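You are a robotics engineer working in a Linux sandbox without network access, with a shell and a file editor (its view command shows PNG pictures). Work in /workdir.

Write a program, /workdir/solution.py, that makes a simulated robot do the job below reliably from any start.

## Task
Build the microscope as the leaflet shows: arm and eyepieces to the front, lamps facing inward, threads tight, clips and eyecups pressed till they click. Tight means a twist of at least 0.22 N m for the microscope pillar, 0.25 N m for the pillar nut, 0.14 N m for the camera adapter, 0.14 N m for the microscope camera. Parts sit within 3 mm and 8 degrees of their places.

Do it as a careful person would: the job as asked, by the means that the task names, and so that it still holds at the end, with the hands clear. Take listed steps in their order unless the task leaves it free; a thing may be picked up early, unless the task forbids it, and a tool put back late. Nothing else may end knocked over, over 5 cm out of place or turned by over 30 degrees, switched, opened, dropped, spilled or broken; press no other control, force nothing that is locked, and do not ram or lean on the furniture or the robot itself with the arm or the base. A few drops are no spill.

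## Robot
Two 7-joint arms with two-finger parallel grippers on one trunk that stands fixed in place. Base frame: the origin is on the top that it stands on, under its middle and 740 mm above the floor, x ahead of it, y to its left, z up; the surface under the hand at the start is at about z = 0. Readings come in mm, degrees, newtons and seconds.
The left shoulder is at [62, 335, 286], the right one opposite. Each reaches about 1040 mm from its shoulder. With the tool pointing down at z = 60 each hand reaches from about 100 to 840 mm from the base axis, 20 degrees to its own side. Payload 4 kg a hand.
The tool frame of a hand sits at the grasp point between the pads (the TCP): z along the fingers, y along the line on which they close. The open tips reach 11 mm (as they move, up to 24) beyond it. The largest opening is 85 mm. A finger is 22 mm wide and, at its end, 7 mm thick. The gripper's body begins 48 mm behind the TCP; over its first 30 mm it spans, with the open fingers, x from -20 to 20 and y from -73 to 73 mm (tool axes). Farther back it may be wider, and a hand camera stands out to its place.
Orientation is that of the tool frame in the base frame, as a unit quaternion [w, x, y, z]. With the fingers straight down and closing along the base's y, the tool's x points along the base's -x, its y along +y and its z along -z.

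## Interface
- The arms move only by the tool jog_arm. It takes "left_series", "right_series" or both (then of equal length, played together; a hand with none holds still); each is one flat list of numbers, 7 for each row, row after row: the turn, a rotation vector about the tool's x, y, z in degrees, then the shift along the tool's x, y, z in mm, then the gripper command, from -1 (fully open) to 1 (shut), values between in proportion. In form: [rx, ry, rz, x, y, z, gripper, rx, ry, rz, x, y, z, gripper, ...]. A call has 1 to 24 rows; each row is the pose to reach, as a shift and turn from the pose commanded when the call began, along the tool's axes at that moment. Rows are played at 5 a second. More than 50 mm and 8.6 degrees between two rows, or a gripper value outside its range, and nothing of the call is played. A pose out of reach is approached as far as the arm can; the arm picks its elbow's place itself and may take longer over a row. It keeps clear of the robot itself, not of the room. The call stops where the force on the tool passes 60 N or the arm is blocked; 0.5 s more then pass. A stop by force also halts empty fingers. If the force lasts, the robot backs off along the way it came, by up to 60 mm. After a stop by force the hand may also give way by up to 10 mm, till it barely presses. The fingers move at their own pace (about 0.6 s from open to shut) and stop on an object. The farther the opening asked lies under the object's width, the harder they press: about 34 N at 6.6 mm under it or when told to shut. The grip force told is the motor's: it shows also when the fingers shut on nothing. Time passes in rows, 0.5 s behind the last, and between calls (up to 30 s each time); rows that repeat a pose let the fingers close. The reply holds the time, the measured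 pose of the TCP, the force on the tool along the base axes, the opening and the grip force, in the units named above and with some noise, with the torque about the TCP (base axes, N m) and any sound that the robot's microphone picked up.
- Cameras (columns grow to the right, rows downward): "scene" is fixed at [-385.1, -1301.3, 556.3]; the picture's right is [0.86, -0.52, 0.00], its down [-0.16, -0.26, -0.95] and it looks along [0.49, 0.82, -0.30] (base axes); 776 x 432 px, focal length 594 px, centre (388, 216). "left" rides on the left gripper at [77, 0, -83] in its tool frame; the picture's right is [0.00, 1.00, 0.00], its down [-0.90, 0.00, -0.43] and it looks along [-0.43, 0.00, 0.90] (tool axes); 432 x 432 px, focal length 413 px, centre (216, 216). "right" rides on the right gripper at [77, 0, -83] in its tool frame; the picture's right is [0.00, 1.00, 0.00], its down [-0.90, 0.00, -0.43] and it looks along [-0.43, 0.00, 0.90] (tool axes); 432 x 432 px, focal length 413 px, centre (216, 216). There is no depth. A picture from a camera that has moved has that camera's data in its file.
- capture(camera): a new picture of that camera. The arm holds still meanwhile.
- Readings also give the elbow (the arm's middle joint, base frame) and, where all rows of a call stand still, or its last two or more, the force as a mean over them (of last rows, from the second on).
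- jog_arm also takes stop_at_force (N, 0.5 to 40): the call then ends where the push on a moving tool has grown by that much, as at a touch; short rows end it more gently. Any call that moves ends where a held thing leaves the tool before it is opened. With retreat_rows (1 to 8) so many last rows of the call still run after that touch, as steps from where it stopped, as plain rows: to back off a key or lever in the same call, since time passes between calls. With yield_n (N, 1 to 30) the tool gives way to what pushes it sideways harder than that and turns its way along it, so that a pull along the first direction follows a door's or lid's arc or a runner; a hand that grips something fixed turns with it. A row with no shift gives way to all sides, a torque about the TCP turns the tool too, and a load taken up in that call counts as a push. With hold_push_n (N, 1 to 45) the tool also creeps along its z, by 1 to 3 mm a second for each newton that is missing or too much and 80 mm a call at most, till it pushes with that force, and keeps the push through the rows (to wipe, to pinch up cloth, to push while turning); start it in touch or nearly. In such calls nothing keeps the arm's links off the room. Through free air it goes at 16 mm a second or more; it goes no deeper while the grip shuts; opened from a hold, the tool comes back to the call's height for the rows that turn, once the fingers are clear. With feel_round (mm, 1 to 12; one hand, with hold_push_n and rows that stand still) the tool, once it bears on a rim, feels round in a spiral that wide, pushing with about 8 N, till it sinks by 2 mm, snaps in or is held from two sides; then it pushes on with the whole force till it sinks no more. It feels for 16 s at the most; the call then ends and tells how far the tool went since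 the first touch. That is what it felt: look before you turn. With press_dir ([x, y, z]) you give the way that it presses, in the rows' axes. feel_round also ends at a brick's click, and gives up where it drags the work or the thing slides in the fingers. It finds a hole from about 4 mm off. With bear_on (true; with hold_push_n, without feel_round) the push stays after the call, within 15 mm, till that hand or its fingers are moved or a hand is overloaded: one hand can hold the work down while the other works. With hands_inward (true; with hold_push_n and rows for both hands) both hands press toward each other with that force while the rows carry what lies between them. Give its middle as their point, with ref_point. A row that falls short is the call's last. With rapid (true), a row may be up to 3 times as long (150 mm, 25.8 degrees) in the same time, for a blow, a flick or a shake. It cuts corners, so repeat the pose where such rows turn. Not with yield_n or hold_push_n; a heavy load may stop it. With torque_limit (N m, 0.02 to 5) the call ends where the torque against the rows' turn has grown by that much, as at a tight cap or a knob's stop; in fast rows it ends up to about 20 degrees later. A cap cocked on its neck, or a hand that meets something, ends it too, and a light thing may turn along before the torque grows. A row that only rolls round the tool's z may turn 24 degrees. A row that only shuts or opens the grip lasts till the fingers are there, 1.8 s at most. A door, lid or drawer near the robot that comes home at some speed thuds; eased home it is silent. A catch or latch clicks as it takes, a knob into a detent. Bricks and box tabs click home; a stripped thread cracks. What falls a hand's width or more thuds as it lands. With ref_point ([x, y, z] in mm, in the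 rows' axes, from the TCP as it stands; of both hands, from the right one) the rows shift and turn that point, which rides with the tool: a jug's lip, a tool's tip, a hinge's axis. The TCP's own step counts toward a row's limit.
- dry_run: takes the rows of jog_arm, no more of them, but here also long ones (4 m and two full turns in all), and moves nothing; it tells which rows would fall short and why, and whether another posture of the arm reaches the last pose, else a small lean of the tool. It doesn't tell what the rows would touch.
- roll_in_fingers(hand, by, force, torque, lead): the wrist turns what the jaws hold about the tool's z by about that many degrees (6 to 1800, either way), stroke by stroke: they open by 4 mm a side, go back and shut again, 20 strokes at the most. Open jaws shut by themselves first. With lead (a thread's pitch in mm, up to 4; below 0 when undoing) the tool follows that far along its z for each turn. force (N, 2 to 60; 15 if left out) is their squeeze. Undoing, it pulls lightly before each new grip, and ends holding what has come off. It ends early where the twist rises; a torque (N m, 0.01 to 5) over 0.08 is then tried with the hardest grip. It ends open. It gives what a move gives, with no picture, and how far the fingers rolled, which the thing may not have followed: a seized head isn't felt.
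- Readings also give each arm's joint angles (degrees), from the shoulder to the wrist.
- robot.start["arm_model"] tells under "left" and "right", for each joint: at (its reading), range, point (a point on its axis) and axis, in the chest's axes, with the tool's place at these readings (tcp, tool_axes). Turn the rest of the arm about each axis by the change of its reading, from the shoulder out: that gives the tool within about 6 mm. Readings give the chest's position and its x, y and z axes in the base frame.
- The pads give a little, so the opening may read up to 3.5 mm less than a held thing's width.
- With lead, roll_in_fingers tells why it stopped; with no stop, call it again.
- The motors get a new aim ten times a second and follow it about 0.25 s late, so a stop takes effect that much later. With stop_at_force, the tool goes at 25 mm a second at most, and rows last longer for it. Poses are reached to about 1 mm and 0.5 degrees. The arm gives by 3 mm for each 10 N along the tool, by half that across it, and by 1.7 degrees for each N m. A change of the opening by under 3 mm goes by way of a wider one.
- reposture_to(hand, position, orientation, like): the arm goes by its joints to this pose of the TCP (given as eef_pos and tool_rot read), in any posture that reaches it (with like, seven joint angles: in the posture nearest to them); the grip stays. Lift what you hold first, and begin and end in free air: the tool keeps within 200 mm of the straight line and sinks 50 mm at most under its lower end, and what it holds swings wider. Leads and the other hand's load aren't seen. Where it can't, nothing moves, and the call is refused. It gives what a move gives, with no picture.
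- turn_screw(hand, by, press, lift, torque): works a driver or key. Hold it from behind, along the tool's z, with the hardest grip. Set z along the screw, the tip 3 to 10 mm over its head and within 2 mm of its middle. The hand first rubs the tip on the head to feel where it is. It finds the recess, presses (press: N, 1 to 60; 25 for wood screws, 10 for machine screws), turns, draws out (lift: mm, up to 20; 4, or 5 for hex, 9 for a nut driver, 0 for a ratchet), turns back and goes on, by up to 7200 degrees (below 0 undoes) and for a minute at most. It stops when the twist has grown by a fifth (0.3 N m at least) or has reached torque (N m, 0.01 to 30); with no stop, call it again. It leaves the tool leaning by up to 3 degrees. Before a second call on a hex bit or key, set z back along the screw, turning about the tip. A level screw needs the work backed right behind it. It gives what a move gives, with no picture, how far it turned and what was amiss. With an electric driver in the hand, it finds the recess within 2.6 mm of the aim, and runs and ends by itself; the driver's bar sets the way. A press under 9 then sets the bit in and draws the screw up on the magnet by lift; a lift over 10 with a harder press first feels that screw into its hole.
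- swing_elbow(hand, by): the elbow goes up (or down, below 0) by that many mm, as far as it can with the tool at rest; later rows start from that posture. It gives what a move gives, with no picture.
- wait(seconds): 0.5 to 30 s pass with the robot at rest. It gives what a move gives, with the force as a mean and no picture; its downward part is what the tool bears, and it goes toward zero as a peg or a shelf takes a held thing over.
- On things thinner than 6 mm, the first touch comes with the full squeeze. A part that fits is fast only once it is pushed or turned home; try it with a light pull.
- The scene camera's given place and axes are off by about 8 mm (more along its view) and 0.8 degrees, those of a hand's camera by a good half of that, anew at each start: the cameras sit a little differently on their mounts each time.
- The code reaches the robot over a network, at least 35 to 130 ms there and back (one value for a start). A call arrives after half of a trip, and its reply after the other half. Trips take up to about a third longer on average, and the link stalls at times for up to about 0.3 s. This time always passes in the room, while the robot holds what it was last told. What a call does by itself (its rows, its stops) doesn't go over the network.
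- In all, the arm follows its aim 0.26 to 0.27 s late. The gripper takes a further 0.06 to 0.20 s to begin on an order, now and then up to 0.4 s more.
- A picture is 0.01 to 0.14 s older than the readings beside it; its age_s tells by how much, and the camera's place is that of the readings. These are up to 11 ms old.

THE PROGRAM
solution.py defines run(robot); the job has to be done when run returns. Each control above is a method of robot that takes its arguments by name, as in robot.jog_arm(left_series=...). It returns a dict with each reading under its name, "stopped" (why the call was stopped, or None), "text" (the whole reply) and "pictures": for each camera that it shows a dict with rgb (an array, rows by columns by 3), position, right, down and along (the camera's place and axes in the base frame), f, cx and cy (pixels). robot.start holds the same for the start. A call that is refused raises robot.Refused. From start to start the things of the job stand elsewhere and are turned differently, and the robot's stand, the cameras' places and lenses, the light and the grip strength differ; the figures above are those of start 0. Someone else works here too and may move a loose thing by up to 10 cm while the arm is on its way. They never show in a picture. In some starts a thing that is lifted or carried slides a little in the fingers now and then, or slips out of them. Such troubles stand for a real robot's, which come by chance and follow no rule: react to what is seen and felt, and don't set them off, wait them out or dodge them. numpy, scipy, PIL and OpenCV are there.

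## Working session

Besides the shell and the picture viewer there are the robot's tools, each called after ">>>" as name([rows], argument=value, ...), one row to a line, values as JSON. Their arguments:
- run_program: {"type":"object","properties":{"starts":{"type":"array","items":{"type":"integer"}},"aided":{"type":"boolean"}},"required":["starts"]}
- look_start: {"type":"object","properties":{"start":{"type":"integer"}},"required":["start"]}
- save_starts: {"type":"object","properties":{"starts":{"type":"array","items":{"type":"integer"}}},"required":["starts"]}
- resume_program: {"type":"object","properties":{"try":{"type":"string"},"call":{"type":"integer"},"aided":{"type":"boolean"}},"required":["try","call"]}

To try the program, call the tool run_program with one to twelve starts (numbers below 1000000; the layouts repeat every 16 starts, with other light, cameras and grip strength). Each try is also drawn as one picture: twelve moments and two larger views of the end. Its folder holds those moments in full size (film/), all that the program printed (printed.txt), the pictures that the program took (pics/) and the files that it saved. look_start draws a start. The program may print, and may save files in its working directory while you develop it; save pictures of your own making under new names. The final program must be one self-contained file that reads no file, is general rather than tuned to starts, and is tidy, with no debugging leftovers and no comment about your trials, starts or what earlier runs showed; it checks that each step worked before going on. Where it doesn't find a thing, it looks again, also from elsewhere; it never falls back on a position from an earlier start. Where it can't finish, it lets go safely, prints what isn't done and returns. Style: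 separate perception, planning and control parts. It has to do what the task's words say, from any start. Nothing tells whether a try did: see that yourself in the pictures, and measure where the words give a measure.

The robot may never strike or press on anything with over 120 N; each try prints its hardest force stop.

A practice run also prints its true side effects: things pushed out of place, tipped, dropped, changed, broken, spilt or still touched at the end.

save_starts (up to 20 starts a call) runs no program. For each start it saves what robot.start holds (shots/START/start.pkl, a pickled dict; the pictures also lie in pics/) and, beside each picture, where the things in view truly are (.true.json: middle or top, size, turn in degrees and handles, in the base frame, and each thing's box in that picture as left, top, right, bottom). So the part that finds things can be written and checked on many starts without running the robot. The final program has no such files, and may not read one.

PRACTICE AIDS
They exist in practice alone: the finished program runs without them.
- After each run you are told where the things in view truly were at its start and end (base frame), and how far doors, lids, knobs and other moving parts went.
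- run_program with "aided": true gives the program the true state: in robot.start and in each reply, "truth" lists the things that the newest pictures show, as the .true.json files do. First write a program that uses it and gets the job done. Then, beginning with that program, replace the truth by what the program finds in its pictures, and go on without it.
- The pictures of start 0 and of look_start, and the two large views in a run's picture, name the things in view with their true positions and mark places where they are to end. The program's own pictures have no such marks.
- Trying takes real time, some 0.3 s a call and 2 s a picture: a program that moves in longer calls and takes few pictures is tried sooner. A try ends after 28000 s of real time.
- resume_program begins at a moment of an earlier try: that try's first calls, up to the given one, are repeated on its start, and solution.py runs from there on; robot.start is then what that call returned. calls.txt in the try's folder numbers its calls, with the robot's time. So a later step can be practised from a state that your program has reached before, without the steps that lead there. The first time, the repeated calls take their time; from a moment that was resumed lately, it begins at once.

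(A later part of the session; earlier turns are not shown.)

```bash
cd /workdir && ls && wc -l src/* && cat src/00_head.py src/10_geometry.py src/20_models.py
```

```text
cal.py
crop.py
d2.py
dev.py
devlib.py
dims.py
e1.py
e2.py
ed.py
lib.py
lst.py
meas.py
mk.py
mk.sh
mont.py
overlay.py
pics
pm.py
runs
s1.py
shots
solution.py
src
start0
sv.py
t1.py
t2.py
t3.py
t4.py
t5.py
tmp
x0.py
x1.py
x2.py
    16 src/00_head.py
   215 src/10_geometry.py
   239 src/20_models.py
   324 src/30_vision.py
    92 src/34_calibration.py
   412 src/36_finding.py
   465 src/50_planning.py
   155 src/60_control.py
   256 src/62_crew.py
   433 src/64_fitter.py
   205 src/70_job.py
  2812 total
"""Builds the stereo microscope of the leaflet with a two-armed robot.

The file has five parts: geometry, the models of the parts and of the hand,
perception, planning and control.  The job that ties them together comes last.
Lengths are in mm and angles in degrees; a pose is a 4 x 4 matrix.
"""
import itertools
from collections import Counter
from dataclasses import dataclass
from functools import cached_property, lru_cache, partial

import cv2
import numpy as np
from scipy.spatial import ConvexHull, cKDTree
from scipy.spatial.transform import Rotation


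# ======================================================================
# Geometry
# ======================================================================

UP = np.array([0.0, 0.0, 1.0])


def shift(x=0.0, y=0.0, z=0.0):
    pose = np.eye(4)
    pose[:3, 3] = x, y, z
    return pose


def turn(axis, degrees):
    """The pose turned about the axis 'x', 'y' or 'z'."""
    i = 'xyz'.index(axis)
    j, k = (i + 1) % 3, (i + 2) % 3
    c, s = np.cos(np.radians(degrees)), np.sin(np.radians(degrees))
    pose = np.eye(4)
    pose[j, j], pose[j, k], pose[k, j], pose[k, k] = c, -s, s, c
    return pose


def make_pose(rotation, position):
    pose = np.eye(4)
    pose[:3, :3], pose[:3, 3] = rotation, position
    return pose


def inverse(pose):
    return make_pose(pose[:3, :3].T, -pose[:3, :3].T @ pose[:3, 3])


def apply(pose, points):
    return np.asarray(points, float) @ pose[:3, :3].T + pose[:3, 3]


def from_twist(twist):
    """The pose for a shift (3 numbers) and a rotation vector (3 more)."""
    return make_pose(Rotation.from_rotvec(twist[3:6], degrees=True).as_matrix(), twist[:3])


def to_twist(pose):
    return np.r_[pose[:3, 3], Rotation.from_matrix(pose[:3, :3]).as_rotvec(degrees=True)]


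def gap(a, b):
    """The distance and the angle between two poses."""
    twist = to_twist(inverse(a) @ b)
    return np.linalg.norm(twist[:3]), np.linalg.norm(twist[3:])


def between(a, b, share):
    return a @ from_twist(to_twist(inverse(a) @ b) * share)


def unit(vector):
    return vector / np.maximum(np.linalg.norm(vector, axis=-1, keepdims=True), 1e-9)


def heading(vector):
    return np.degrees(np.arctan2(vector[1], vector[0]))


def level_pose(pose, z=0.0):
    """The pose set upright at a height, with its heading kept."""
    return shift(*pose[:2, 3], z) @ turn('z', heading(pose[:3, 0]))


def angle_between(a, b):
    return np.degrees(np.arccos(np.clip(unit(a) @ unit(b), -1, 1)))


def wrap(degrees):
    return (degrees + 180) % 360 - 180


def lathe(profile, pose=np.eye(4), sides=36):
    """A round solid.  The profile lists (radius, z) points, from below over the
    outside to the top; a third entry gives the material from that point on."""
    angles = np.linspace(0, 2 * np.pi, sides, endpoint=False)
    rings = [np.c_[r * np.cos(angles), r * np.sin(angles), np.full(sides, z)] for r, z, *_ in profile]
    return apply(pose, rings), materials_along(profile)


def slab(length, width, corner, profile, pose=np.eye(4)):
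    """A solid with the outline of a rounded rectangle.  The profile lists
    (inset, z) points as for lathe; an inset of None stands for the middle."""
    steps = 5 if corner > 2 else 1
    angles = np.radians([90 * (side + k / steps) for side in range(4) for k in range(steps + 1)])
    signs = np.repeat([[1, 1], [-1, 1], [-1, -1], [1, -1]], steps + 1, axis=0)
    rings = []
    for inset, z, *_ in profile:
        ring = np.zeros((len(angles), 2))
        if inset is not None:
            radius = max(corner - inset, 0.2)
            ring = signs * ([length / 2 - inset - radius, width / 2 - inset - radius])
            ring = ring + radius * np.c_[np.cos(angles), np.sin(angles)]
        rings.append(np.c_[ring, np.full(len(ring), z)])
    return apply(pose, rings), materials_along(profile)


def block(xs, ys, zs, material, corner=0.2, bevel=0.0):
    """A box between the given bounds."""
    profile = [(None, zs[0], material), (0, zs[0]), (0, zs[1]), (None, zs[1])]
    if bevel:
        profile[1:3] = [(bevel, zs[0]), (0, zs[0] + bevel), (0, zs[1] - bevel), (bevel, zs[1])]
    return slab(xs[1] - xs[0], ys[1] - ys[0], corner, profile, shift(np.mean(xs), np.mean(ys)))


def rod(start, end, radius, material):
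    """A cylinder between two points."""
    start, end = np.array(start, float), np.array(end, float)
    length = np.linalg.norm(end - start)
    rotation = Rotation.align_vectors([end - start], [UP])[0].as_matrix()
    profile = [(0, 0, material), (radius, 0), (radius, length), (0, length)]
    return lathe(profile, make_pose(rotation, start), 16)


def materials_along(profile):
    materials = []
    for point in profile[:-1]:
        materials.append(point[2] if len(point) > 2 else materials[-1])
    return materials


class Mesh:
    """The flat faces of some solids, with points along their edges."""

    def __init__(self, solids):
        quads, materials, ends, sides = [], [], [], []
        count = 0
        for rings, ring_materials in solids:
            bands, n = len(rings) - 1, rings.shape[1]
            following = np.roll(rings, -1, axis=1)
            quads.append(np.stack([rings[:-1], following[:-1], following[1:], rings[1:]], 2).reshape(-1, 4, 3))
            materials.append(np.repeat(ring_materials, n))
            face = count + np.arange(bands * n).reshape(bands, n)
            closed = np.allclose(rings[0], rings[-1])
            below, above = (np.roll(face, 1, 0), face) if closed else (face[:-1], face[1:])
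            rim = slice(0, -1) if closed else slice(1, -1)
            ends += [np.stack([rings[rim], following[rim]], 2).reshape(-1, 2, 3),
                     np.stack([rings[:-1], rings[1:]], 2).reshape(-1, 2, 3)]
            sides += [np.c_[below.ravel(), above.ravel()], np.c_[np.roll(face, 1, 1).ravel(), face.ravel()]]
            count += bands * n
        self.quads, self.materials = np.vstack(quads), np.concatenate(materials)
        cross = np.cross(self.quads[:, 2] - self.quads[:, 0], self.quads[:, 3] - self.quads[:, 1])
        self.normals, self.areas = unit(cross), np.linalg.norm(cross, axis=1) / 2
        self.centres = self.quads.mean(1)
        self.edge_ends, self.edge_faces = np.vstack(ends), np.vstack(sides)
        corners = self.quads.reshape(-1, 3)
        self.low, self.high = corners.min(0), corners.max(0)
        self.middle = (self.low + self.high) / 2
        self.radius = np.linalg.norm(corners - self.middle, axis=1).max()

    @cached_property
    def edge_samples(self):
        """Points on the edges that can show: point, direction, length, both faces, whether it is a crease."""
        first, second = self.edge_faces.T
        bend = (self.normals[first] * self.normals[second]).sum(1)
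        painted = self.materials[first] != self.materials[second]
        along = self.edge_ends[:, 1] - self.edge_ends[:, 0]
        length = np.linalg.norm(along, axis=1)
        counts = np.where(((bend < 0.9999) | painted) & (length > 0.5), np.ceil(length / 2.5), 0).astype(int)
        edge = np.repeat(np.arange(len(counts)), counts)
        share = (np.arange(len(edge)) - (np.cumsum(counts) - counts)[edge] + 0.5) / counts[edge]
        points = self.edge_ends[edge, 0] + along[edge] * share[:, None]
        crease = (bend < 0.5) | painted
        return points, unit(along[edge]), length[edge] / counts[edge], self.edge_faces[edge], crease[edge]

    def scatter(self, count, weights=1.0):
        """Points spread evenly over the faces, and the face of each."""
        total = np.cumsum(self.areas * weights)
        index = np.arange(count)
        face = np.searchsorted(total, (index + 0.5) / count * total[-1])
        u, v = (index * 0.7548777 % 1)[:, None], (index * 0.5698403 % 1)[:, None]
        a, b, c, d = self.quads[face].transpose(1, 0, 2)
        near, far = np.linalg.norm(b - a, axis=1)[:, None], np.linalg.norm(c - d, axis=1)[:, None]
        v = v * (near + far) / (near + np.sqrt(near ** 2 + v * (far ** 2 - near ** 2)) + 1e-9)
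        return (a + (b - a) * u) * (1 - v) + (d + (c - d) * u) * v, face

    @cached_property
    def cloud(self):
        """Points some 4 mm apart that stand for the solid in collision tests."""
        points = np.vstack([self.scatter(int(self.areas.sum() / 8))[0], self.edge_samples[0]])
        return points[np.unique(np.floor(points / 4).astype(int), axis=0, return_index=True)[1]]

    @cached_property
    def skin(self):
        """A tree of points on the faces, and the normal at each."""
        points, faces = self.scatter(int(self.areas.sum() / 6))
        return cKDTree(points), self.normals[faces]

    def depths(self, points):
        """How deep some points are under the nearest faces."""
        tree, normals = self.skin
        distances, index = tree.query(points, 3)
        depths = ((tree.data[index] - points[:, None]) * normals[index]).sum(2)
        return np.where(depths > 0.7 * distances, depths, 0).min(1)

    @cached_property
    def mass_centre(self):
        triangles = np.vstack([self.quads[:, :3], self.quads[:, [0, 2, 3]]]) - self.middle
        volumes = np.linalg.det(triangles)
        return self.middle + volumes @ triangles.sum(1) / 4 / volumes.sum()

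    def toppled(self, down):
        """The pose in which it comes to rest on the plane z = 0, if set down with that direction downward."""
        planes = ConvexHull(self.quads.reshape(-1, 3) - self.mass_centre).equations
        for _ in range(8):
            plane = planes[np.argmax(planes[:, :3] @ down / -planes[:, 3])]
            down = plane[:3]
        rotation = Rotation.align_vectors([-UP], [down])[0].as_matrix()
        return make_pose(rotation, -plane[3] * UP - rotation @ self.mass_centre)


# ======================================================================
# Models of the parts and of the hand
# ======================================================================

DARK, WHITE, CHROME, BLUE, RED, BRASS, GREY, WOOD = range(8)
TINTS = np.array([[45, 45, 48], [205, 203, 200], [160, 160, 160], [25, 70, 170],
                  [185, 25, 22], [170, 130, 30], [80, 82, 90], [150, 108, 68]], float)


def tube_mesh(inner, outer, height, material):
    return Mesh([lathe([(inner, 0, material), (outer, 0), (outer, height), (inner, height), (inner, 0)])])


def lamp_sockets():
    profile = [(None, 20, DARK), (0, 20), (0, 42), (4.9, 42), (4.9, 22), (None, 22)]
    return [slab(23, 23, 1.5, profile, shift(-20, 72 * side)) for side in (-1, 1)]


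def base_mesh():
    solids = [slab(210, 180, 16, [(None, 0, WHITE), (2.6, 0), (0, 2.6), (0, 15), (1.5, 18.5), (5, 20), (None, 20)]),
              lathe([(4.7, 20, CHROME), (4.7, 33.8), (4, 34.5), (0, 34.5)], shift(75), 20),
              lathe([(34.7, 20, WHITE), (34.7, 22.6), (29.5, 22.6, GREY), (29.5, 20.5), (0, 20.5)], shift(-20), 48)]
    boss = [(7, 20, CHROME), (7, 27.7), (2.9, 27.7), (2.9, 20), (0, 20)]
    return Mesh([*solids, *lamp_sockets(), *(lathe(boss, shift(26, 22 * side), 20) for side in (-1, 1))])


def clip_mesh():
    return Mesh([lathe([(0, 0, CHROME), (2.4, 0), (2.4, 7.3), (6, 7.3), (6, 18), (5, 19), (0, 19)], sides=20),
                 block((-42, -4), (-3.8, 3.8), (8.5, 9.3), CHROME)])


def lamp_mesh():
    neck = [(0, 0, 44.5), (0, 0, 65.7), (5, 0, 77), (16.5, 0, 79)]
    shade = [(0, 0, DARK), (9, 0), (9, 15), (5, 21), (0, 21)]
    return Mesh([block((-6, 6), (-6, 6), (0, 22), DARK), block((-8, 8), (-8, 8), (22, 44.5), DARK, 1.2),
                 *(rod(a, b, 3.9, CHROME) for a, b in zip(neck, neck[1:])),
                 lathe(shade, shift(30, 0, 65.4) @ turn('y', -43), 24)])


def arm_mesh():
    knob = [(0, 26.3, DARK), (17, 26.3), (17, 43.8), (14, 46.8), (0, 46.8)]
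    return Mesh([block((-28, 28), (-25, 25), (0, 60), WHITE, 6),
                 lathe([(11.5, 60.05, WHITE), (11.49, 60.1, GREY), (0, 60.1)]),
                 lathe([(0, -0.1, GREY), (11.49, -0.1, WHITE), (11.5, -0.05)]),
                 block((-40, -28), (-15, 15), (15.5, 55.5), DARK),
                 block((-66, -28), (-19.6, 19.6), (0, 15.3), WHITE),
                 lathe([(26.5, 0, WHITE), (35, 0), (35, 15.4), (26.5, 15.4), (26.5, 0)], shift(-95), 48),
                 *(lathe(knob, shift(-11, 0, 35.5) @ turn('x', angle)) for angle in (-90, 90))])


def tube_mouth(side):
    """The mouth of one of the head's two eyepiece tubes."""
    return shift(-49, 31 * side, 69.7) @ turn('y', -45)


def head_mesh():
    tube = [(15.5, -50, WHITE), (15.5, -24, DARK), (15.5, 0), (12.1, 0), (12.1, -24), (0, -24)]
    return Mesh([lathe([(0, 0, DARK), (20, 0), (20, 11)]),
                 block((-28, 28), (-47, 47), (11, 51), WHITE, 6, 4),
                 lathe([(16, 51, DARK), (16, 65), (10.8, 65), (10.8, 51.5, GREY), (0, 51.5)], shift(9)),
                 *(lathe(tube, tube_mouth(side)) for side in (-1, 1))])


MESHES = {
    'base': base_mesh(),
    'disc': Mesh([lathe([(0, 0, DARK), (29, 0), (29, 8), (0, 8)], sides=48)]),
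    'clip': clip_mesh(),
    'lamp': lamp_mesh(),
    'pillar': Mesh([lathe([(0, 0, CHROME), (20.3, 0), (20.3, 12), (18, 16), (11, 16), (11, 199), (5, 199),
                           (5, 210.3), (4.3, 211), (0, 211)])]),
    'sleeve': tube_mesh(11.5, 17, 104, GREY),
    'arm': arm_mesh(),
    'collar': tube_mesh(12, 19, 20, BLUE),
    'nut': Mesh([lathe([(0, 12, DARK), (5, 12), (5, 0), (19.7, 0), (19.7, 15.6), (15.3, 20, GREY), (0, 20)])]),
    'zoom': Mesh([lathe([(0, 0, DARK), (22.7, 0), (22.7, 18.5, WHITE), (26, 18.5), (26, 48), (29, 48), (29, 56, DARK),
                         (29.5, 56), (29.5, 76), (29, 76, WHITE), (29, 100), (21, 100), (21, 90), (0, 90)], sides=48)]),
    'head': head_mesh(),
    'relay': Mesh([lathe([(0, 0, BRASS), (10, 0), (10, 26), (7.3, 26, GREY), (0, 26)])]),
    'adapter': Mesh([lathe([(0, 9, DARK), (16.5, 9), (16.5, 0, CHROME), (20, 0), (20, 19), (17, 23), (17, 38),
                            (11.7, 38, DARK), (11.7, 44), (9, 44), (9, 41), (0, 41)])]),
    'camera': Mesh([lathe([(12.3, 8, DARK), (12.3, 0), (16.7, 0), (16.7, 8)]),
                    slab(48, 48, 5, [(None, 8, RED), (0, 8), (0, 44.2), (0.8, 45), (4, 45, GREY), (None, 45)])]),
    'eyepiece': Mesh([lathe([(0, 0, CHROME), (11.2, 0), (11.2, 24.5, DARK), (15, 24.5), (15, 46.6), (12.7, 46.6),
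                             (12.7, 52), (9.2, 52, GREY), (0, 52)])]),
    'eyecup': Mesh([lathe([(13, 0, DARK), (16.8, 0), (16.8, 9), (18.5, 17), (17.4, 17), (10.2, 7), (10.2, 5.6),
                           (13, 5.6), (13, 0)])]),
}

# The base's rounded rim shows no sharp edges, so its exact place is taken from its sockets.
LANDMARKS = MESHES | {'base': Mesh(lamp_sockets())}

# Things that stay where they are.  A rack's frame lies under the first thing that it holds.
SOCKETS, POSTS = (0, 70), ((20, -68), (20, -110))
SOCKET_SOLID = (26, 26, 1, [(0, 3, WOOD), (0, 24), (6.3, 24), (6.3, 3), (None, 3)])
SOCKET = Mesh([slab(*SOCKET_SOLID)])
LAMP_RACK = Mesh([block((-20, 64), (-22.5, 92.5), (0, 3), WOOD, 3), *(slab(*SOCKET_SOLID, shift(y=y)) for y in SOCKETS)])
DISC_RACK = Mesh([block((-32, 32), (-123, 33), (0, 3), WOOD, 3), lathe([(20, 3, WOOD), (20, 12), (0, 12)]),
                  *(lathe([(7.5, 3, WOOD), (7.5, 13.6), (2.8, 13.6), (2.8, 6), (0, 6)], shift(*post), 16) for post in POSTS)])
PEDESTAL = Mesh([lathe([(47, 0, WHITE), (47, 290), (35, 330), (0, 340)], sides=20)])
MAST = Mesh([lathe([(38, 0, GREY), (38, 90), (0, 90)], sides=16), rod((0, 0, 60), (-260, 0, 620), 24, GREY)])


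def fingertip_reach(width):
    """How far the fingertips stand out beyond the TCP."""
    return np.interp(width, [0, 15, 42, 65, 85], [23.9, 24.3, 22.3, 17.9, 10.9])


def finger_boxes(width):
    """The bounds (x, y, z) of the links of both fingers in the tool frame."""
    tip, inner = fingertip_reach(width), width / 2
    links = [(11, inner, inner + 7, tip - 38, tip), (11, inner + 7, inner + 14, tip - 45, tip - 8),
             (14, inner, inner + 32, tip - 58, tip - 38), (20, inner / 2, 50 + 0.28 * width, -50, tip - 50)]
    return [((-half, half), sorted((side * near, side * far)), (back, front))
            for half, near, far, back, front in links for side in (-1, 1)]


def hand_boxes(width):
    """The fingers, the gripper's body and the cameras on it."""
    spread = 62 + 0.14 * width
    return np.array(finger_boxes(width) + [
        ((-20, 20), (-spread, spread), (-95, -46)), ((-57, 97), (-23, 23), (-140, -76)),
        ((-38, 38), (-42, 42), (-140, -88)), ((-45, 90), (-46, 46), (-190, -140))])


@dataclass(frozen=True)
class Grip:
    """Where the fingers take a part: across a width, between a floor and a top, in the part's axes or in
    axes turned from them.  Beyond the shoulder's radius their corners may dip under the floor.
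    Where the part lies on its side, there is some room under the middle of the grip."""
    width: float
    floor: float
    top: float
    azimuths: tuple = tuple(range(0, 360, 15))
    centre: float = 0.0
    shoulder: float = 22.0
    turned: tuple = ('x', 0)
    room: float = 0.0


SQUARE, LENGTHWISE, CROSSWISE = (0, 90, 180, 270), (90, 270), (0, 180)
FLIPPED = ('x', 180)

# The first grip is the one to fit a part with; the others serve where it has fallen over or is hemmed in.
GRIPS = {
    'disc': (Grip(58, 3.4, 8), Grip(58, 1.4, 8), Grip(58, -6.6, 0, turned=FLIPPED)),
    'clip': (Grip(12, 10.3, 18, shoulder=4.2), Grip(12, -17.5, -7.3, CROSSWISE, shoulder=6, turned=FLIPPED),
             Grip(12, -4, 6, CROSSWISE, 13, turned=('y', -90))),
    'lamp': (Grip(16, 24.5, 44.5, SQUARE, shoulder=12), Grip(7.8, 46, 65, SQUARE, shoulder=9, room=4),
             Grip(11.5, -21, 0, SQUARE, shoulder=9, turned=FLIPPED, room=2)),
    'pillar': (Grip(22, 165, 199), Grip(22, 80, 199), Grip(22, 50, 199, room=3)),
    'sleeve': (Grip(34, 72, 104), Grip(34, 45, 104), Grip(34, 25, 104)),
    'arm': (Grip(68, 37, 55, LENGTHWISE, -6), Grip(50, 30, 60, CROSSWISE, 16), Grip(68, 18, 55, LENGTHWISE, -6),
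            Grip(50, -30, 0, CROSSWISE, 16, turned=FLIPPED), Grip(39.2, -15, 0, CROSSWISE, -44, turned=FLIPPED),
            Grip(60, -12, 28, LENGTHWISE, -30, turned=('y', 90))),
    'collar': (Grip(38, 3, 20),),
    'nut': (Grip(39.5, 3, 15.6), Grip(39.5, -15.6, 0, turned=FLIPPED)),
    'zoom': (Grip(58, 77, 100), Grip(58, 52, 100), Grip(52, 25, 47, shoulder=30), Grip(52, -47, -18.5, turned=FLIPPED)),
    'head': (Grip(32, 52.7, 65, centre=9), Grip(56, 18, 47, LENGTHWISE), Grip(56, -44, -15, LENGTHWISE, turned=FLIPPED),
             Grip(40, -10, 0, turned=FLIPPED), Grip(65, -16, 7, LENGTHWISE, 32.5, turned=('y', -90)),
             Grip(65, -2, 20, LENGTHWISE, -32.5, turned=('y', 90))),
    'relay': (Grip(20, 15.5, 26), Grip(20, 3, 26), Grip(20, -23, 0, turned=FLIPPED)),
    'adapter': (Grip(34, 24.5, 38), Grip(40, 2, 19), Grip(40, -19, 0, turned=FLIPPED)),
    'camera': (Grip(48, 20, 44, SQUARE), Grip(48, 10, 44, SQUARE), Grip(48, -40, -8, SQUARE, turned=FLIPPED)),
    'eyepiece': (Grip(30, 27, 46.6), Grip(22.4, -23, 0, turned=FLIPPED)),
    'eyecup': (Grip(35, 2.5, 17), Grip(35, -14.5, 0, turned=FLIPPED)),
}
PILLAR_FOOT = Grip(40.6, 2, 12)

# The sides on which a part lies steadily enough to be put down for a while.
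BOTTOM, BACK, FLANKS = (0, 0, -1), (1, 0, 0), ((0, 1, 0), (0, -1, 0))
STEADY_SIDES = {kind: (BOTTOM, BACK) for kind in MESHES} | {
    'lamp': FLANKS, 'clip': (BOTTOM, *FLANKS), 'head': (BOTTOM, BACK, *FLANKS), 'arm': (BOTTOM, BACK, *FLANKS)}

WEIGHTS = {kind: 0.5 for kind in MESHES} | {'pillar': 4.1, 'arm': 3.7, 'zoom': 3.7, 'head': 3.4, 'camera': 1.2}

# The turn about its own axis after which a part looks the same; 0 for round parts.
SYMMETRY = {kind: 0 for kind in MESHES} | {'base': 360, 'clip': 360, 'lamp': 360, 'arm': 360, 'head': 360, 'camera': 90}


@dataclass(frozen=True)
class Thread:
    """A part rests this high on the start of its thread.  It needs a twist (N m), and is given the wanted
    one if the fingers can.  They push it (N) while it runs, and at the last."""
    start: float
    pitch: float
    needed: float
    wanted: float
    push: float = 4.0
    last_push: float = 0.0


@dataclass(frozen=True)
class Step:
    """A step of the leaflet: a part goes in by a depth, to its seat on a part built before.
    It has a lead if the first stretch of that way is a loose fit."""
    name: str
    kind: str
    onto: str
    seat: np.ndarray
    depth: float
    lead: float = 0.0
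    click: bool = False
    thread: Thread = None

    @property
    def mouth(self):
        """The height over its seat at which the part enters the close fit."""
        return self.depth - self.lead

    @property
    def rest(self):
        """The height over its seat at which the part first bears."""
        return self.thread.start if self.thread else 0.0


STEPS = [
    Step('stage disc', 'disc', 'base', shift(-20, 0, 20.5), 2.2),
    *(Step(f'{name} clip', 'clip', 'base', shift(26, 22 * side, 20.4), 7.3, click=True)
      for name, side in (('first', 1), ('second', -1))),
    *(Step(f'{name} lamp', 'lamp', 'base', shift(-20, 72 * side, 20) @ turn('z', -90 * side), 22)
      for name, side in (('first', 1), ('second', -1))),
    Step('pillar', 'pillar', 'base', shift(75, 0, 20), 14.5, thread=Thread(6.4, 1.5, 0.22, 0.34)),
    Step('riser sleeve', 'sleeve', 'pillar', shift(z=16), 195, lead=12),
    Step('focus arm', 'arm', 'pillar', shift(z=120), 91, lead=12),
    Step('collar', 'collar', 'pillar', shift(z=180), 31, lead=12),
    Step('pillar nut', 'nut', 'pillar', shift(z=200), 11, thread=Thread(9, 1.5, 0.25, 0.36)),
    Step('zoom body', 'zoom', 'focus arm', shift(-95, 0, 15.4 - 48), 48, lead=18.5),
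    Step('viewing head', 'head', 'zoom body', shift(z=89), 11),
    Step('relay lens', 'relay', 'viewing head', shift(9, 0, 51.5), 13.5),
    Step('camera adapter', 'adapter', 'viewing head', shift(9, 0, 57), 8, thread=Thread(3, 1.0, 0.14, 0.19, 9, 14)),
    Step('camera', 'camera', 'camera adapter', shift(z=38), 6, thread=Thread(2, 1.0, 0.14, 0.19, 9, 14)),
    *(Step(f'{name} eyepiece', 'eyepiece', 'viewing head', tube_mouth(side) @ shift(z=-24.5), 24.5)
      for name, side in (('first', 1), ('second', -1))),
    *(Step(f'{name} eyecup', 'eyecup', f'{name} eyepiece', shift(z=46.6), 5.4, click=True)
      for name in ('first', 'second')),
]
STEP_OF = {step.name: step for step in STEPS}
```

```bash
cd /workdir && cat src/50_planning.py
```

```text
# ======================================================================
# Planning
# ======================================================================

HANGING = turn('x', 180)


class Linkage:
    """What an arm reaches with its elbow up.  A posture is six numbers: the bearing,
    distance and height of the wrist from the shoulder, the tool's lean (two) and its roll."""

    NEAREST, FARTHEST = 252, 729

    def __init__(self, start, side):
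        model = start['arm_model'][side]
        points, axes = np.array(model['point']), np.array(model['axis'])
        self.shoulder = np.r_[points[0, :2], points[1, 2]] + start['chest position']
        self.upper = abs((points[3] - points[1]) @ axes[2])
        self.fore = abs((points[5] - points[3]) @ axes[4])
        self.tool = abs((model['tcp'] - points[5]) @ axes[6])
        self.signs = np.sign(axes[0, 2]) * np.array([1, 0, -1, 0, -1, 0, -1]) + [0, 1, 0, 1, 0, 1, 0]

    def wrist(self, pose):
        return pose[..., :3, 3] - self.tool * pose[..., :3, 2]

    def posture(self, pose):
        x, y, z = self.wrist(pose) - self.shoulder
        bearing = heading((x, y))
        local = turn('z', -bearing) @ pose
        lean = unit(np.array([local[1, 2], -local[0, 2]])) * angle_between(local[:3, 2], -UP)
        roll = -heading((from_twist(np.r_[0, 0, 0, -lean, 0]) @ local)[:3, 0])
        return np.r_[bearing, np.hypot(x, y), z, lean, roll]

    def pose(self, posture):
        bearing, distance, height, *lean, roll = posture
        return (shift(*self.shoulder) @ turn('z', bearing) @ shift(distance, 0, height)
                @ from_twist([0, 0, 0, *lean, 0]) @ HANGING @ turn('z', roll) @ shift(z=self.tool))

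    def within_reach(self, posture):
        """The posture with the wrist drawn in or pushed out as far as it must be."""
        limits = np.sqrt(np.maximum(np.square([self.NEAREST, self.FARTHEST]) - posture[2] ** 2, 0))
        return np.r_[posture[0], np.clip(posture[1], *limits), posture[2:]]

    def joints(self, poses):
        """The joint angles (times the signs, as the arm reads them); NaN where the wrist is out of reach."""
        x, y, z = (self.wrist(poses) - self.shoulder).T
        span = np.sqrt(x * x + y * y + z * z)
        span = np.where((self.NEAREST - 3 < span) & (span < self.FARTHEST + 3), span, np.nan)
        elbow = np.arccos((span ** 2 - self.upper ** 2 - self.fore ** 2) / (2 * self.upper * self.fore))
        lift = np.arccos(z / span) - np.arctan2(self.fore * np.sin(elbow), self.upper + self.fore * np.cos(elbow))
        bearing = np.arctan2(y, x)
        xs, ys, zs = poses[..., 0, :3].T, poses[..., 1, :3].T, poses[..., 2, :3].T
        outward, across = xs * np.cos(bearing) + ys * np.sin(bearing), ys * np.cos(bearing) - xs * np.sin(bearing)
        cos, sin = np.cos(lift + elbow), np.sin(lift + elbow)
        under, along = outward * cos - zs * sin, outward * sin + zs * cos
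        twist, bend = np.arctan2(across[2], under[2]), np.arccos(np.clip(along[2], -1, 1))
        roll, flip = np.arctan2(-along[1], along[0]), np.abs(twist) > np.radians(110)
        angles = [bearing, lift, 0 * lift, elbow, twist + np.pi * flip, np.where(flip, -bend, bend), roll + np.pi * flip]
        return wrap(np.degrees(angles))

    def elbow(self, joints):
        return self.shoulder + apply(turn('z', joints[0]) @ turn('y', joints[1]), [0, 0, self.upper])

    def strain(self, poses):
        """How awkward poses are; infinite where the arm doesn't reach them."""
        bearing, _, _, elbow, twist, bend, roll = self.joints(poses)
        reached = (abs(bearing) < 150) & (abs(bend) < 112) & (abs(roll) < 160) & (abs(wrap(twist + roll)) < 165)
        cost = (ramp(elbow, 40, 15) + ramp(elbow, 132, 143) + ramp(abs(roll), 45, 120) + ramp(bend, 25, 0) / 2
                + ramp(abs(bend), 95, 112) + ramp(abs(twist), 30, 100) + ramp(abs(bearing), 90, 140))
        return np.where(reached, cost, np.inf)


def ramp(value, start, end):
    """A cost that is 0 up to the start, and has grown to 1 at the end."""
    return np.maximum((value - start) / (end - start), 0) ** 2


class Room:
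    """The things that a hand must keep clear of, as a cloud of points above the desk."""

    FAR = 30.0

    def __init__(self, clouds):
        self.points = np.vstack(clouds).astype(np.float32)
        self.high = self.points[self.points[:, 2] > 170]

    def around(self, pose, radius=330):
        """The part of the room that matters for work at a pose."""
        return Room([self.points[(np.linalg.norm(self.points[:, :2] - pose[:2, 3], axis=1) < radius) | (self.points[:, 2] > 170)]])

    def clearance(self, pose, boxes, desk=True):
        """The least distance from some boxes, which ride on a pose, to the things and to the desk."""
        middles, halves = boxes.mean(2), np.ptp(boxes, axis=2) / 2
        local = (self.points - pose[:3, 3].astype(np.float32)) @ pose[:3, :3].astype(np.float32)
        low, high = boxes[..., 0].min(0) - self.FAR, boxes[..., 1].max(0) + self.FAR
        for axis in (1, 0, 2):
            local = local[(local[:, axis] > low[axis]) & (local[:, axis] < high[axis])]
        result = self.FAR
        if len(local):
            outside = np.abs(local[:, None] - middles) - halves
            result = min(result, np.sqrt(np.square(np.maximum(outside, 0)).sum(2).min()) + min(outside.max(2).min(), 0))
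        if desk:
            result = min(result, (pose[2, 3] + middles @ pose[2, :3] - halves @ np.abs(pose[2, :3])).min())
        return result

    def blocks_sight(self, eye, target):
        """Whether things stand in the line from a camera to a target."""
        way = unit(eye - target)
        along = (self.points - target) @ way
        return ((along > 70) & (np.square(self.points - target).sum(1) - along ** 2 < 15 ** 2)).any()

    def arm_clearance(self, linkage, pose):
        """The least distance from the links between the gripper and the elbow."""
        joints = linkage.joints(pose)
        if np.isnan(joints[1]):
            return -np.inf
        chain = [apply(pose, [0, 0, -220]), linkage.wrist(pose), linkage.elbow(joints)]
        result = min(chain[0][2], chain[1][2])
        for a, b in zip(chain, chain[1:]):
            share = np.clip((self.high - a) @ (b - a) / ((b - a) @ (b - a)), 0, 1)
            result = np.linalg.norm(self.high - a - share[:, None] * (b - a), axis=1).min(initial=result)
        return result - 55


def arm_cloud(linkage, pose):
    """Points round the links of an arm that holds its tool at a pose."""
    chain = [linkage.shoulder, linkage.elbow(linkage.joints(pose)), linkage.wrist(pose), pose[:3, 3]]
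    spine = np.vstack([np.linspace(a, b, 12) for a, b in zip(chain, chain[1:])])
    return (spine[:, None] + 75 * unit(np.array(list(itertools.product((-1, 0, 1), repeat=3)), float))).reshape(-1, 3)


def swept_back(boxes, distance):
    """The room that some boxes take as they come in along their z."""
    boxes = boxes.copy()
    boxes[:, 2, 0] -= distance
    return boxes


def load_box(mesh, pose):
    """The bounds of a held part in the tool frame."""
    points = apply(pose, mesh.cloud)
    return np.c_[points.min(0), points.max(0)][None]


def camera_pose(target, distance, azimuth, slant):
    """A camera that looks down at a target from one side."""
    return shift(*target) @ turn('z', azimuth) @ turn('y', slant) @ shift(z=distance) @ HANGING @ turn('z', 90)


STAND_OFF = 80.0      # a hand looks at a part from this far back, and comes in from there
TILTS = (0, 15, -15, 25, -25, 35, -35, 45, -45, 55, -55, 70, -70, 90, -90)
SIDES = ('left', 'right')


@dataclass(eq=False)
class Grasp:
    """The fingers on a part, tilted from the axis of a grip; a shallow grasp suits a part that lies on its side.
    The pose is the tool's, in the part's frame."""
    grip: Grip
    azimuth: float
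    tilt: float
    shallow: bool = False

    def __post_init__(self):
        grip = self.grip
        sin, cos = np.sin(np.radians(abs(self.tilt))), np.cos(np.radians(self.tilt))
        self.depth = max(22 * cos - 11 * max(1 - abs(self.tilt) / 40, 0), 8)
        if self.shallow:
            self.depth = min(self.depth, grip.width / 2 + grip.room - 1.2)
        corner, slope = 22 * cos - self.depth, sin / max(cos, 1e-6)
        lowest = grip.floor - max(corner - grip.shoulder, 0) * slope
        start = lowest + max(corner, 0) * slope
        self.length = min(grip.top - start, 38 / max(cos, 1e-6), 22 / max(sin, 1e-6))
        frame = turn(*grip.turned) @ shift(grip.centre) @ turn('z', self.azimuth)
        self.contact = apply(frame, [0, 0, start + self.length / 2])
        tip = shift(np.sign(self.tilt) * (corner - 11 * cos), 0, lowest + 11 * sin) @ turn('y', self.tilt) @ HANGING
        self.pose = frame @ tip @ shift(z=-fingertip_reach(grip.width))

    def opening(self, gape=10):
        return min(self.grip.width + gape, 85)

    def fits(self, own):
        """Whether the fingers hold the part, and the hand comes in clear of the rest of it."""
        return (self.length > 2.5 and own.clearance(self.pose, hand_boxes(self.grip.width), desk=False) > -1.5
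                and own.clearance(self.pose, swept_back(hand_boxes(self.opening()), STAND_OFF), desk=False) > 0.4)


@lru_cache(maxsize=4)
class GraspSet:
    """The grasps that some grips allow on a kind of part.  Those of one family differ by a turn
    after which the part looks the same, so that it may be taken with one and left with another."""

    def __init__(self, kind, grips):
        own, families, drawbacks = Room([MESHES[kind].cloud]), [], []
        for (rank, grip), tilt, shallow in itertools.product(enumerate(grips), TILTS, (False, True)):
            if shallow and (abs(tilt) < 30 or Grasp(grip, 0, tilt).depth == Grasp(grip, 0, tilt, True).depth):
                continue
            grasps = [Grasp(grip, azimuth, tilt, shallow) for azimuth in grip.azimuths]
            for family in [[grasp] for grasp in grasps] if SYMMETRY[kind] == 360 else [grasps]:
                if family[0].fits(own):
                    families.append(family)
                    drawbacks.append(min(rank, 2) * 0.75 + 2 * ramp(family[0].length, min(grip.top - grip.floor, 10), 2.5))
        self.kind, self.drawbacks = kind, np.array(drawbacks)
        self.grasps = [grasp for family in families for grasp in family]
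        self.bounds = np.cumsum([0, *map(len, families)])
        self.poses = np.array([grasp.pose for grasp in self.grasps])
        self.levers = np.array([(MESHES[kind].mass_centre - grasp.contact) / max(grasp.length, 8) for grasp in self.grasps])
        boxes = {grip: hand_boxes(grip.width) for grip in grips}
        boxes = np.array([boxes[grasp.grip] for grasp in self.grasps])
        self.middles, self.halves = boxes.mean(3), np.ptp(boxes, axis=3) / 2

    def heights(self, tools):
        """How high each box of the hand is, for the tool's pose in each grasp."""
        rows = tools[:, None, 2]
        return rows[..., 3] + (self.middles * rows[..., :3] - self.halves * np.abs(rows[..., :3])).sum(2)


@dataclass
class Station:
    """A part's pose where it is taken or left, the way by which it leaves or comes, the height of
    the surface under it, and the cost of using that place.  A thread is worked along its axis."""
    pose: np.ndarray
    way: np.ndarray
    floor: float = 0.0
    fee: float = 0.0
    threaded: bool = False
    part: Part = None


def station_of(part):
    return Station(part.pose, 40 * UP, min(part.cloud[:, 2].min(), 20), part=part)


@dataclass
class Berth:
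    """A hand at a station: its grasp, and how wide the fingers may open there."""
    station: Station
    grasp: Grasp
    opening: float

    @property
    def tool(self):
        return self.station.pose @ self.grasp.pose

    def distance_from(self, body):
        return Room([body.cloud]).clearance(self.tool, swept_back(hand_boxes(self.opening), STAND_OFF), desk=False)


@dataclass
class Transfer:
    """How a hand takes a part and where it leaves it."""
    side: str
    start: Berth
    end: Berth
    cost: float

    @property
    def goal(self):
        return self.end.tool @ inverse(self.start.grasp.pose)


class Site:
    """What each grasp costs at a station, for each hand.  The costs are guessed
    from the arms' reach, and checked against the things round about on demand."""

    GUESS = 0.7

    def __init__(self, planner, grasps, station, rooms):
        self.planner, self.grasps, self.station, self.rooms = planner, grasps, station, rooms
        self.tools = tools = station.pose @ grasps.poses
        heights = grasps.heights(tools) - station.floor
        lean = np.degrees(np.arccos(np.clip(-tools[:, :3, 2] @ unit(station.way), -1, 1)))
        torque = (np.cross(grasps.levers @ station.pose[:3, :3].T, WEIGHTS[grasps.kind] * UP) * tools[:, :3, 1]).sum(1)
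        shared = self.GUESS + lean / 60 + 2 * ramp(np.abs(torque) / (0.27 * planner.strength), 0.2, 0.9)
        usable = (heights[:, :2].min(1) > 0.5) & (heights[:, 2:].min(1) > 2.5) & (lean < (1 if station.threaded else 100))
        self.costs = np.full((len(SIDES), len(tools)), np.inf)
        for costs, side in zip(self.costs, SIDES):
            strains = [planner.linkages[side].strain(poses) for poses in self.stages(tools[usable])]
            costs[usable] = shared[usable] + np.max(strains, axis=0)
        for side, tool, penalty in planner.shunned:
            alike = (tools[:, :3, :3] * tool[:3, :3]).sum((1, 2)) > 2.85
            self.costs[SIDES.index(side), alike & (np.linalg.norm(tools[:, :3, 3] - tool[:3, 3], axis=1) < 12)] += penalty
        self.openings = np.zeros(self.costs.shape)
        self.table = np.minimum.reduceat(self.costs, grasps.bounds[:-1], axis=1)

    def stages(self, tool):
        return tool, tool @ shift(z=-STAND_OFF), shift(*self.station.way) @ tool

    @cached_property
    def surroundings(self):
        return [self.rooms[side].around(self.station.pose) for side in SIDES]

    def berth(self, hand, family):
        """The best berth of a family, after as many checks as it takes to know it."""
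        first, last = self.grasps.bounds[family:family + 2]
        while True:
            best = first + self.costs[hand, first:last].argmin()
            self.table[hand, family] = self.costs[hand, best]
            if self.openings[hand, best] or self.costs[hand, best] == np.inf:
                return Berth(self.station, self.grasps.grasps[best], self.openings[hand, best])
            cost, self.openings[hand, best] = self.check(hand, self.grasps.grasps[best], self.tools[best])
            self.costs[hand, best] += cost - self.GUESS

    def check(self, hand, grasp, tool):
        """The cost of the tight spots as the hand comes in open and moves the part along its way, and the opening."""
        room, way, shut = self.surroundings[hand], self.station.way, hand_boxes(grasp.grip.width)
        for gape, cost in ((10, 0.0), (6, 1.0)):
            opened = hand_boxes(grasp.opening(gape))
            tips = room.clearance(tool, np.vstack([opened[:2], shut[:2]]))
            rest = room.clearance(tool, swept_back(opened[2:], STAND_OFF)) if tips > -2 else -9
            if min(tips - 0.5, rest - 2.5) > 0 or min(tips - 0.5, rest - 2.5) < -2:
                break
        for share in np.linspace(0, 1, int(np.linalg.norm(way) // 30) + 2)[1:]:
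            rest = min(rest, room.clearance(shift(*way * share) @ tool, shut[2:])) if rest > 2.5 else 0
        linkage = self.planner.linkages[SIDES[hand]]
        links = min(room.arm_clearance(linkage, pose) for pose in self.stages(tool)) if rest > 2.5 and tips > 0.5 else 0
        cost += 2 * ramp(rest, 16, 2.5) + ramp(tips, 6, 0) / 2 + ramp(links, 60, 10)
        return cost if links > 10 else np.inf, grasp.opening(gape)


def cheapest_chain(sources, stops, targets, drawbacks):
    """The cost and the legs of the best way from a source to a target, by up to three stops, as the
    sites' tables have it.  A leg holds the site it starts from, the one it ends at, a hand and a family."""
    ends, best = stops + targets, (np.inf, [])
    tables, fees = np.array([site.table.ravel() for site in ends]), np.array([site.station.fee for site in ends])
    leaving, chains = np.array([site.table.ravel() + site.station.fee for site in sources]), [[] for _ in sources]
    for starts in [sources, *[stops] * 3 * bool(stops)]:
        origins = leaving.argmin(0)
        arriving = leaving.min(0) + np.tile(drawbacks, len(SIDES)) + tables
        costs = arriving.min(1) + fees
        chains = [chains[origins[column]] + [(starts[origins[column]], end, *divmod(column, len(drawbacks)))]
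                  for end, column in zip(ends, arriving.argmin(1))]
        last = len(stops) + costs[len(stops):].argmin()
        best = min(best, (costs[last], chains[last]), key=lambda entry: entry[0])
        leaving = (costs[:, None] + tables)[:len(stops)]
        if leaving.min(initial=np.inf) + tables[len(stops):].min() >= best[0]:
            break
    return best


class Planner:
    """Chooses grasps, and places to look from."""

    DEAREST = 32.0

    def __init__(self, linkages, mounts):
        self.linkages, self.mounts = linkages, mounts
        self.strength = 17.0
        self.shunned = []       # a hand, a pose of its tool that has given trouble, and the cost of trying it again

    def transfer(self, kind, source, stops, targets, rooms, held=None):
        """The first transfer on the best way for a part from a source to one of the targets, if need be by
        stops where it is put down and taken anew.  If it is held already, that hand and grasp are given."""
        grasps = GraspSet(kind, GRIPS[kind])
        sources, stops, targets = ([Site(self, grasps, station, rooms) for station in stations]
                                   for stations in ([source], stops, targets))
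        if held:
            self.pin(sources[0], *held)
        while targets:
            cost, legs = cheapest_chain(sources, stops, targets, grasps.drawbacks)
            if cost > self.DEAREST:
                break
            visits = [(site, hand, family) for *sites, hand, family in legs for site in sites]
            if all(self.confirms(*visit) for visit in [visits[0], *visits[:0:-1]]):
                start, end, hand, family = legs[0]
                return Transfer(SIDES[hand], start.berth(hand, family), end.berth(hand, family), cost)
        return None

    @staticmethod
    def confirms(site, hand, family):
        guess = site.table[hand, family]
        site.berth(hand, family)
        return site.table[hand, family] <= guess

    @staticmethod
    def pin(site, side, grasp):
        """Leaves a site no choice but a grasp that a hand has already."""
        hand, index = SIDES.index(side), np.abs(site.grasps.poses - grasp.pose).sum((1, 2)).argmin()
        site.costs[:], site.openings[:] = np.inf, grasp.opening()
        site.costs[hand, index] = 0
        site.table = np.minimum.reduceat(site.costs, site.grasps.bounds[:-1], axis=1)

    def hold(self, station, grip, rooms):
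        """The best way to take hold of a part that stays where it is."""
        site = Site(self, GraspSet(station.part.kind, (grip,)), station, rooms)
        while True:
            costs = site.table + site.grasps.drawbacks
            hand, family = np.unravel_index(costs.argmin(), costs.shape)
            if costs.min() > self.DEAREST:
                return None
            if self.confirms(site, hand, family):
                return Transfer(SIDES[hand], site.berth(hand, family), site.berth(hand, family), costs.min())

    def viewpoint(self, side, room, target, distance, slant, roll):
        """The cost and the tool's pose of a look at a target, as near to a roll of the wrist as may be."""
        linkage = self.linkages[side]
        azimuth = heading(target[:2] - linkage.shoulder[:2]) + roll
        variants = list(itertools.product((0, -20, 20, -45, 45, -70, 70), (1, 0.9, 1.15), (0, -15, 15, -35, 30)))
        cameras = np.array([camera_pose(target, distance * share, azimuth + extra, slant + more) for extra, share, more in variants])
        tools = cameras @ inverse(self.mounts[side])
        costs = linkage.strain(tools) + np.abs(np.array(variants) - [0, 1, 0]) @ [1 / 100, 2, 1 / 20]
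        best = np.inf, None
        for cost, camera, tool in sorted(zip(costs, cameras, tools), key=lambda option: option[0]):
            if cost >= min(best[0], 4):
                break
            if min(room.clearance(tool, hand_boxes(85)), room.arm_clearance(linkage, tool)) > 20:
                best = min(best, (cost + 2 * room.blocks_sight(camera[:3, 3], target), tool), key=lambda option: option[0])
        return best


class Router:
    """Finds a way for a hand, as poses, that passes over the things between a start and a goal."""

    def __init__(self, linkage, room, boxes, start, goal):
        self.linkage, self.room, self.boxes, self.start, self.goal = linkage, room, boxes, start, goal
        self.ends = [(pose[:3, 3], room.clearance(pose, boxes) - 2) for pose in (start, goal)]
        self.margin = None

    def find(self):
        first, last = self.linkage.posture(self.start), self.linkage.posture(self.goal)
        for self.margin in (25, 12, 5):
            way = self.along(first, last)
            for height in np.arange(max(self.start[2, 3], self.goal[2, 3]), 620, 45):
                way = way or self.over(first, last, height)
            if way:
                return [self.start, *way[1:-1], self.goal]
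        return None

    def over(self, first, last, height):
        """Up to a height, across at it, if need be with the arm drawn in or stretched, and down."""
        a, up = self.climb(first, height - self.start[2, 3])
        b, down = self.climb(last, height - self.goal[2, 3]) if up else (None, None)
        if down:
            for distance in (None, min(a[1], b[1]), max(a[1], b[1])):
                bends = [np.r_[end[0], distance, end[2:]] for end in (a, b) if distance]
                across = self.along(a, *bends, b)
                if across:
                    return up + across + down[::-1]
        return None

    def climb(self, posture, rise):
        """The posture reached and the way up to it: straight, or after a step aside where things are close."""
        steps = [(0, 0), (0, 60), (9, 0), (-9, 0), (0, -60), (9, 60), (-9, 60)]
        for step in steps[:1 if self.margin > 20 else None]:
            aside = posture + np.r_[step, min(rise, 30), 0, 0, 0]
            top = posture + np.r_[step, rise, 0, 0, 0]
            way = self.along(posture, aside, top)
            if way:
                return top, way
        return None, None

    def along(self, *postures):
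        """The poses on straight lines through some postures, or None if one isn't clear."""
        poses = []
        for a, b in zip(postures, postures[1:]):
            size = np.abs(b - a) * [0.017 * max(a[1], b[1]), 1, 1, 6, 6, 2]
            poses += [self.linkage.pose(self.linkage.within_reach(posture))
                      for posture in np.linspace(a, b, int(np.linalg.norm(size) // 20) + 2)]
        return poses if all(map(self.clear, poses[::4] + poses)) else None

    def clear(self, pose):
        wanted = min(self.margin, *(room + 0.1 * np.linalg.norm(pose[:3, 3] - end) for end, room in self.ends))
        return self.room.clearance(pose, self.boxes) > wanted and self.room.arm_clearance(self.linkage, pose) > min(wanted, 10)
```

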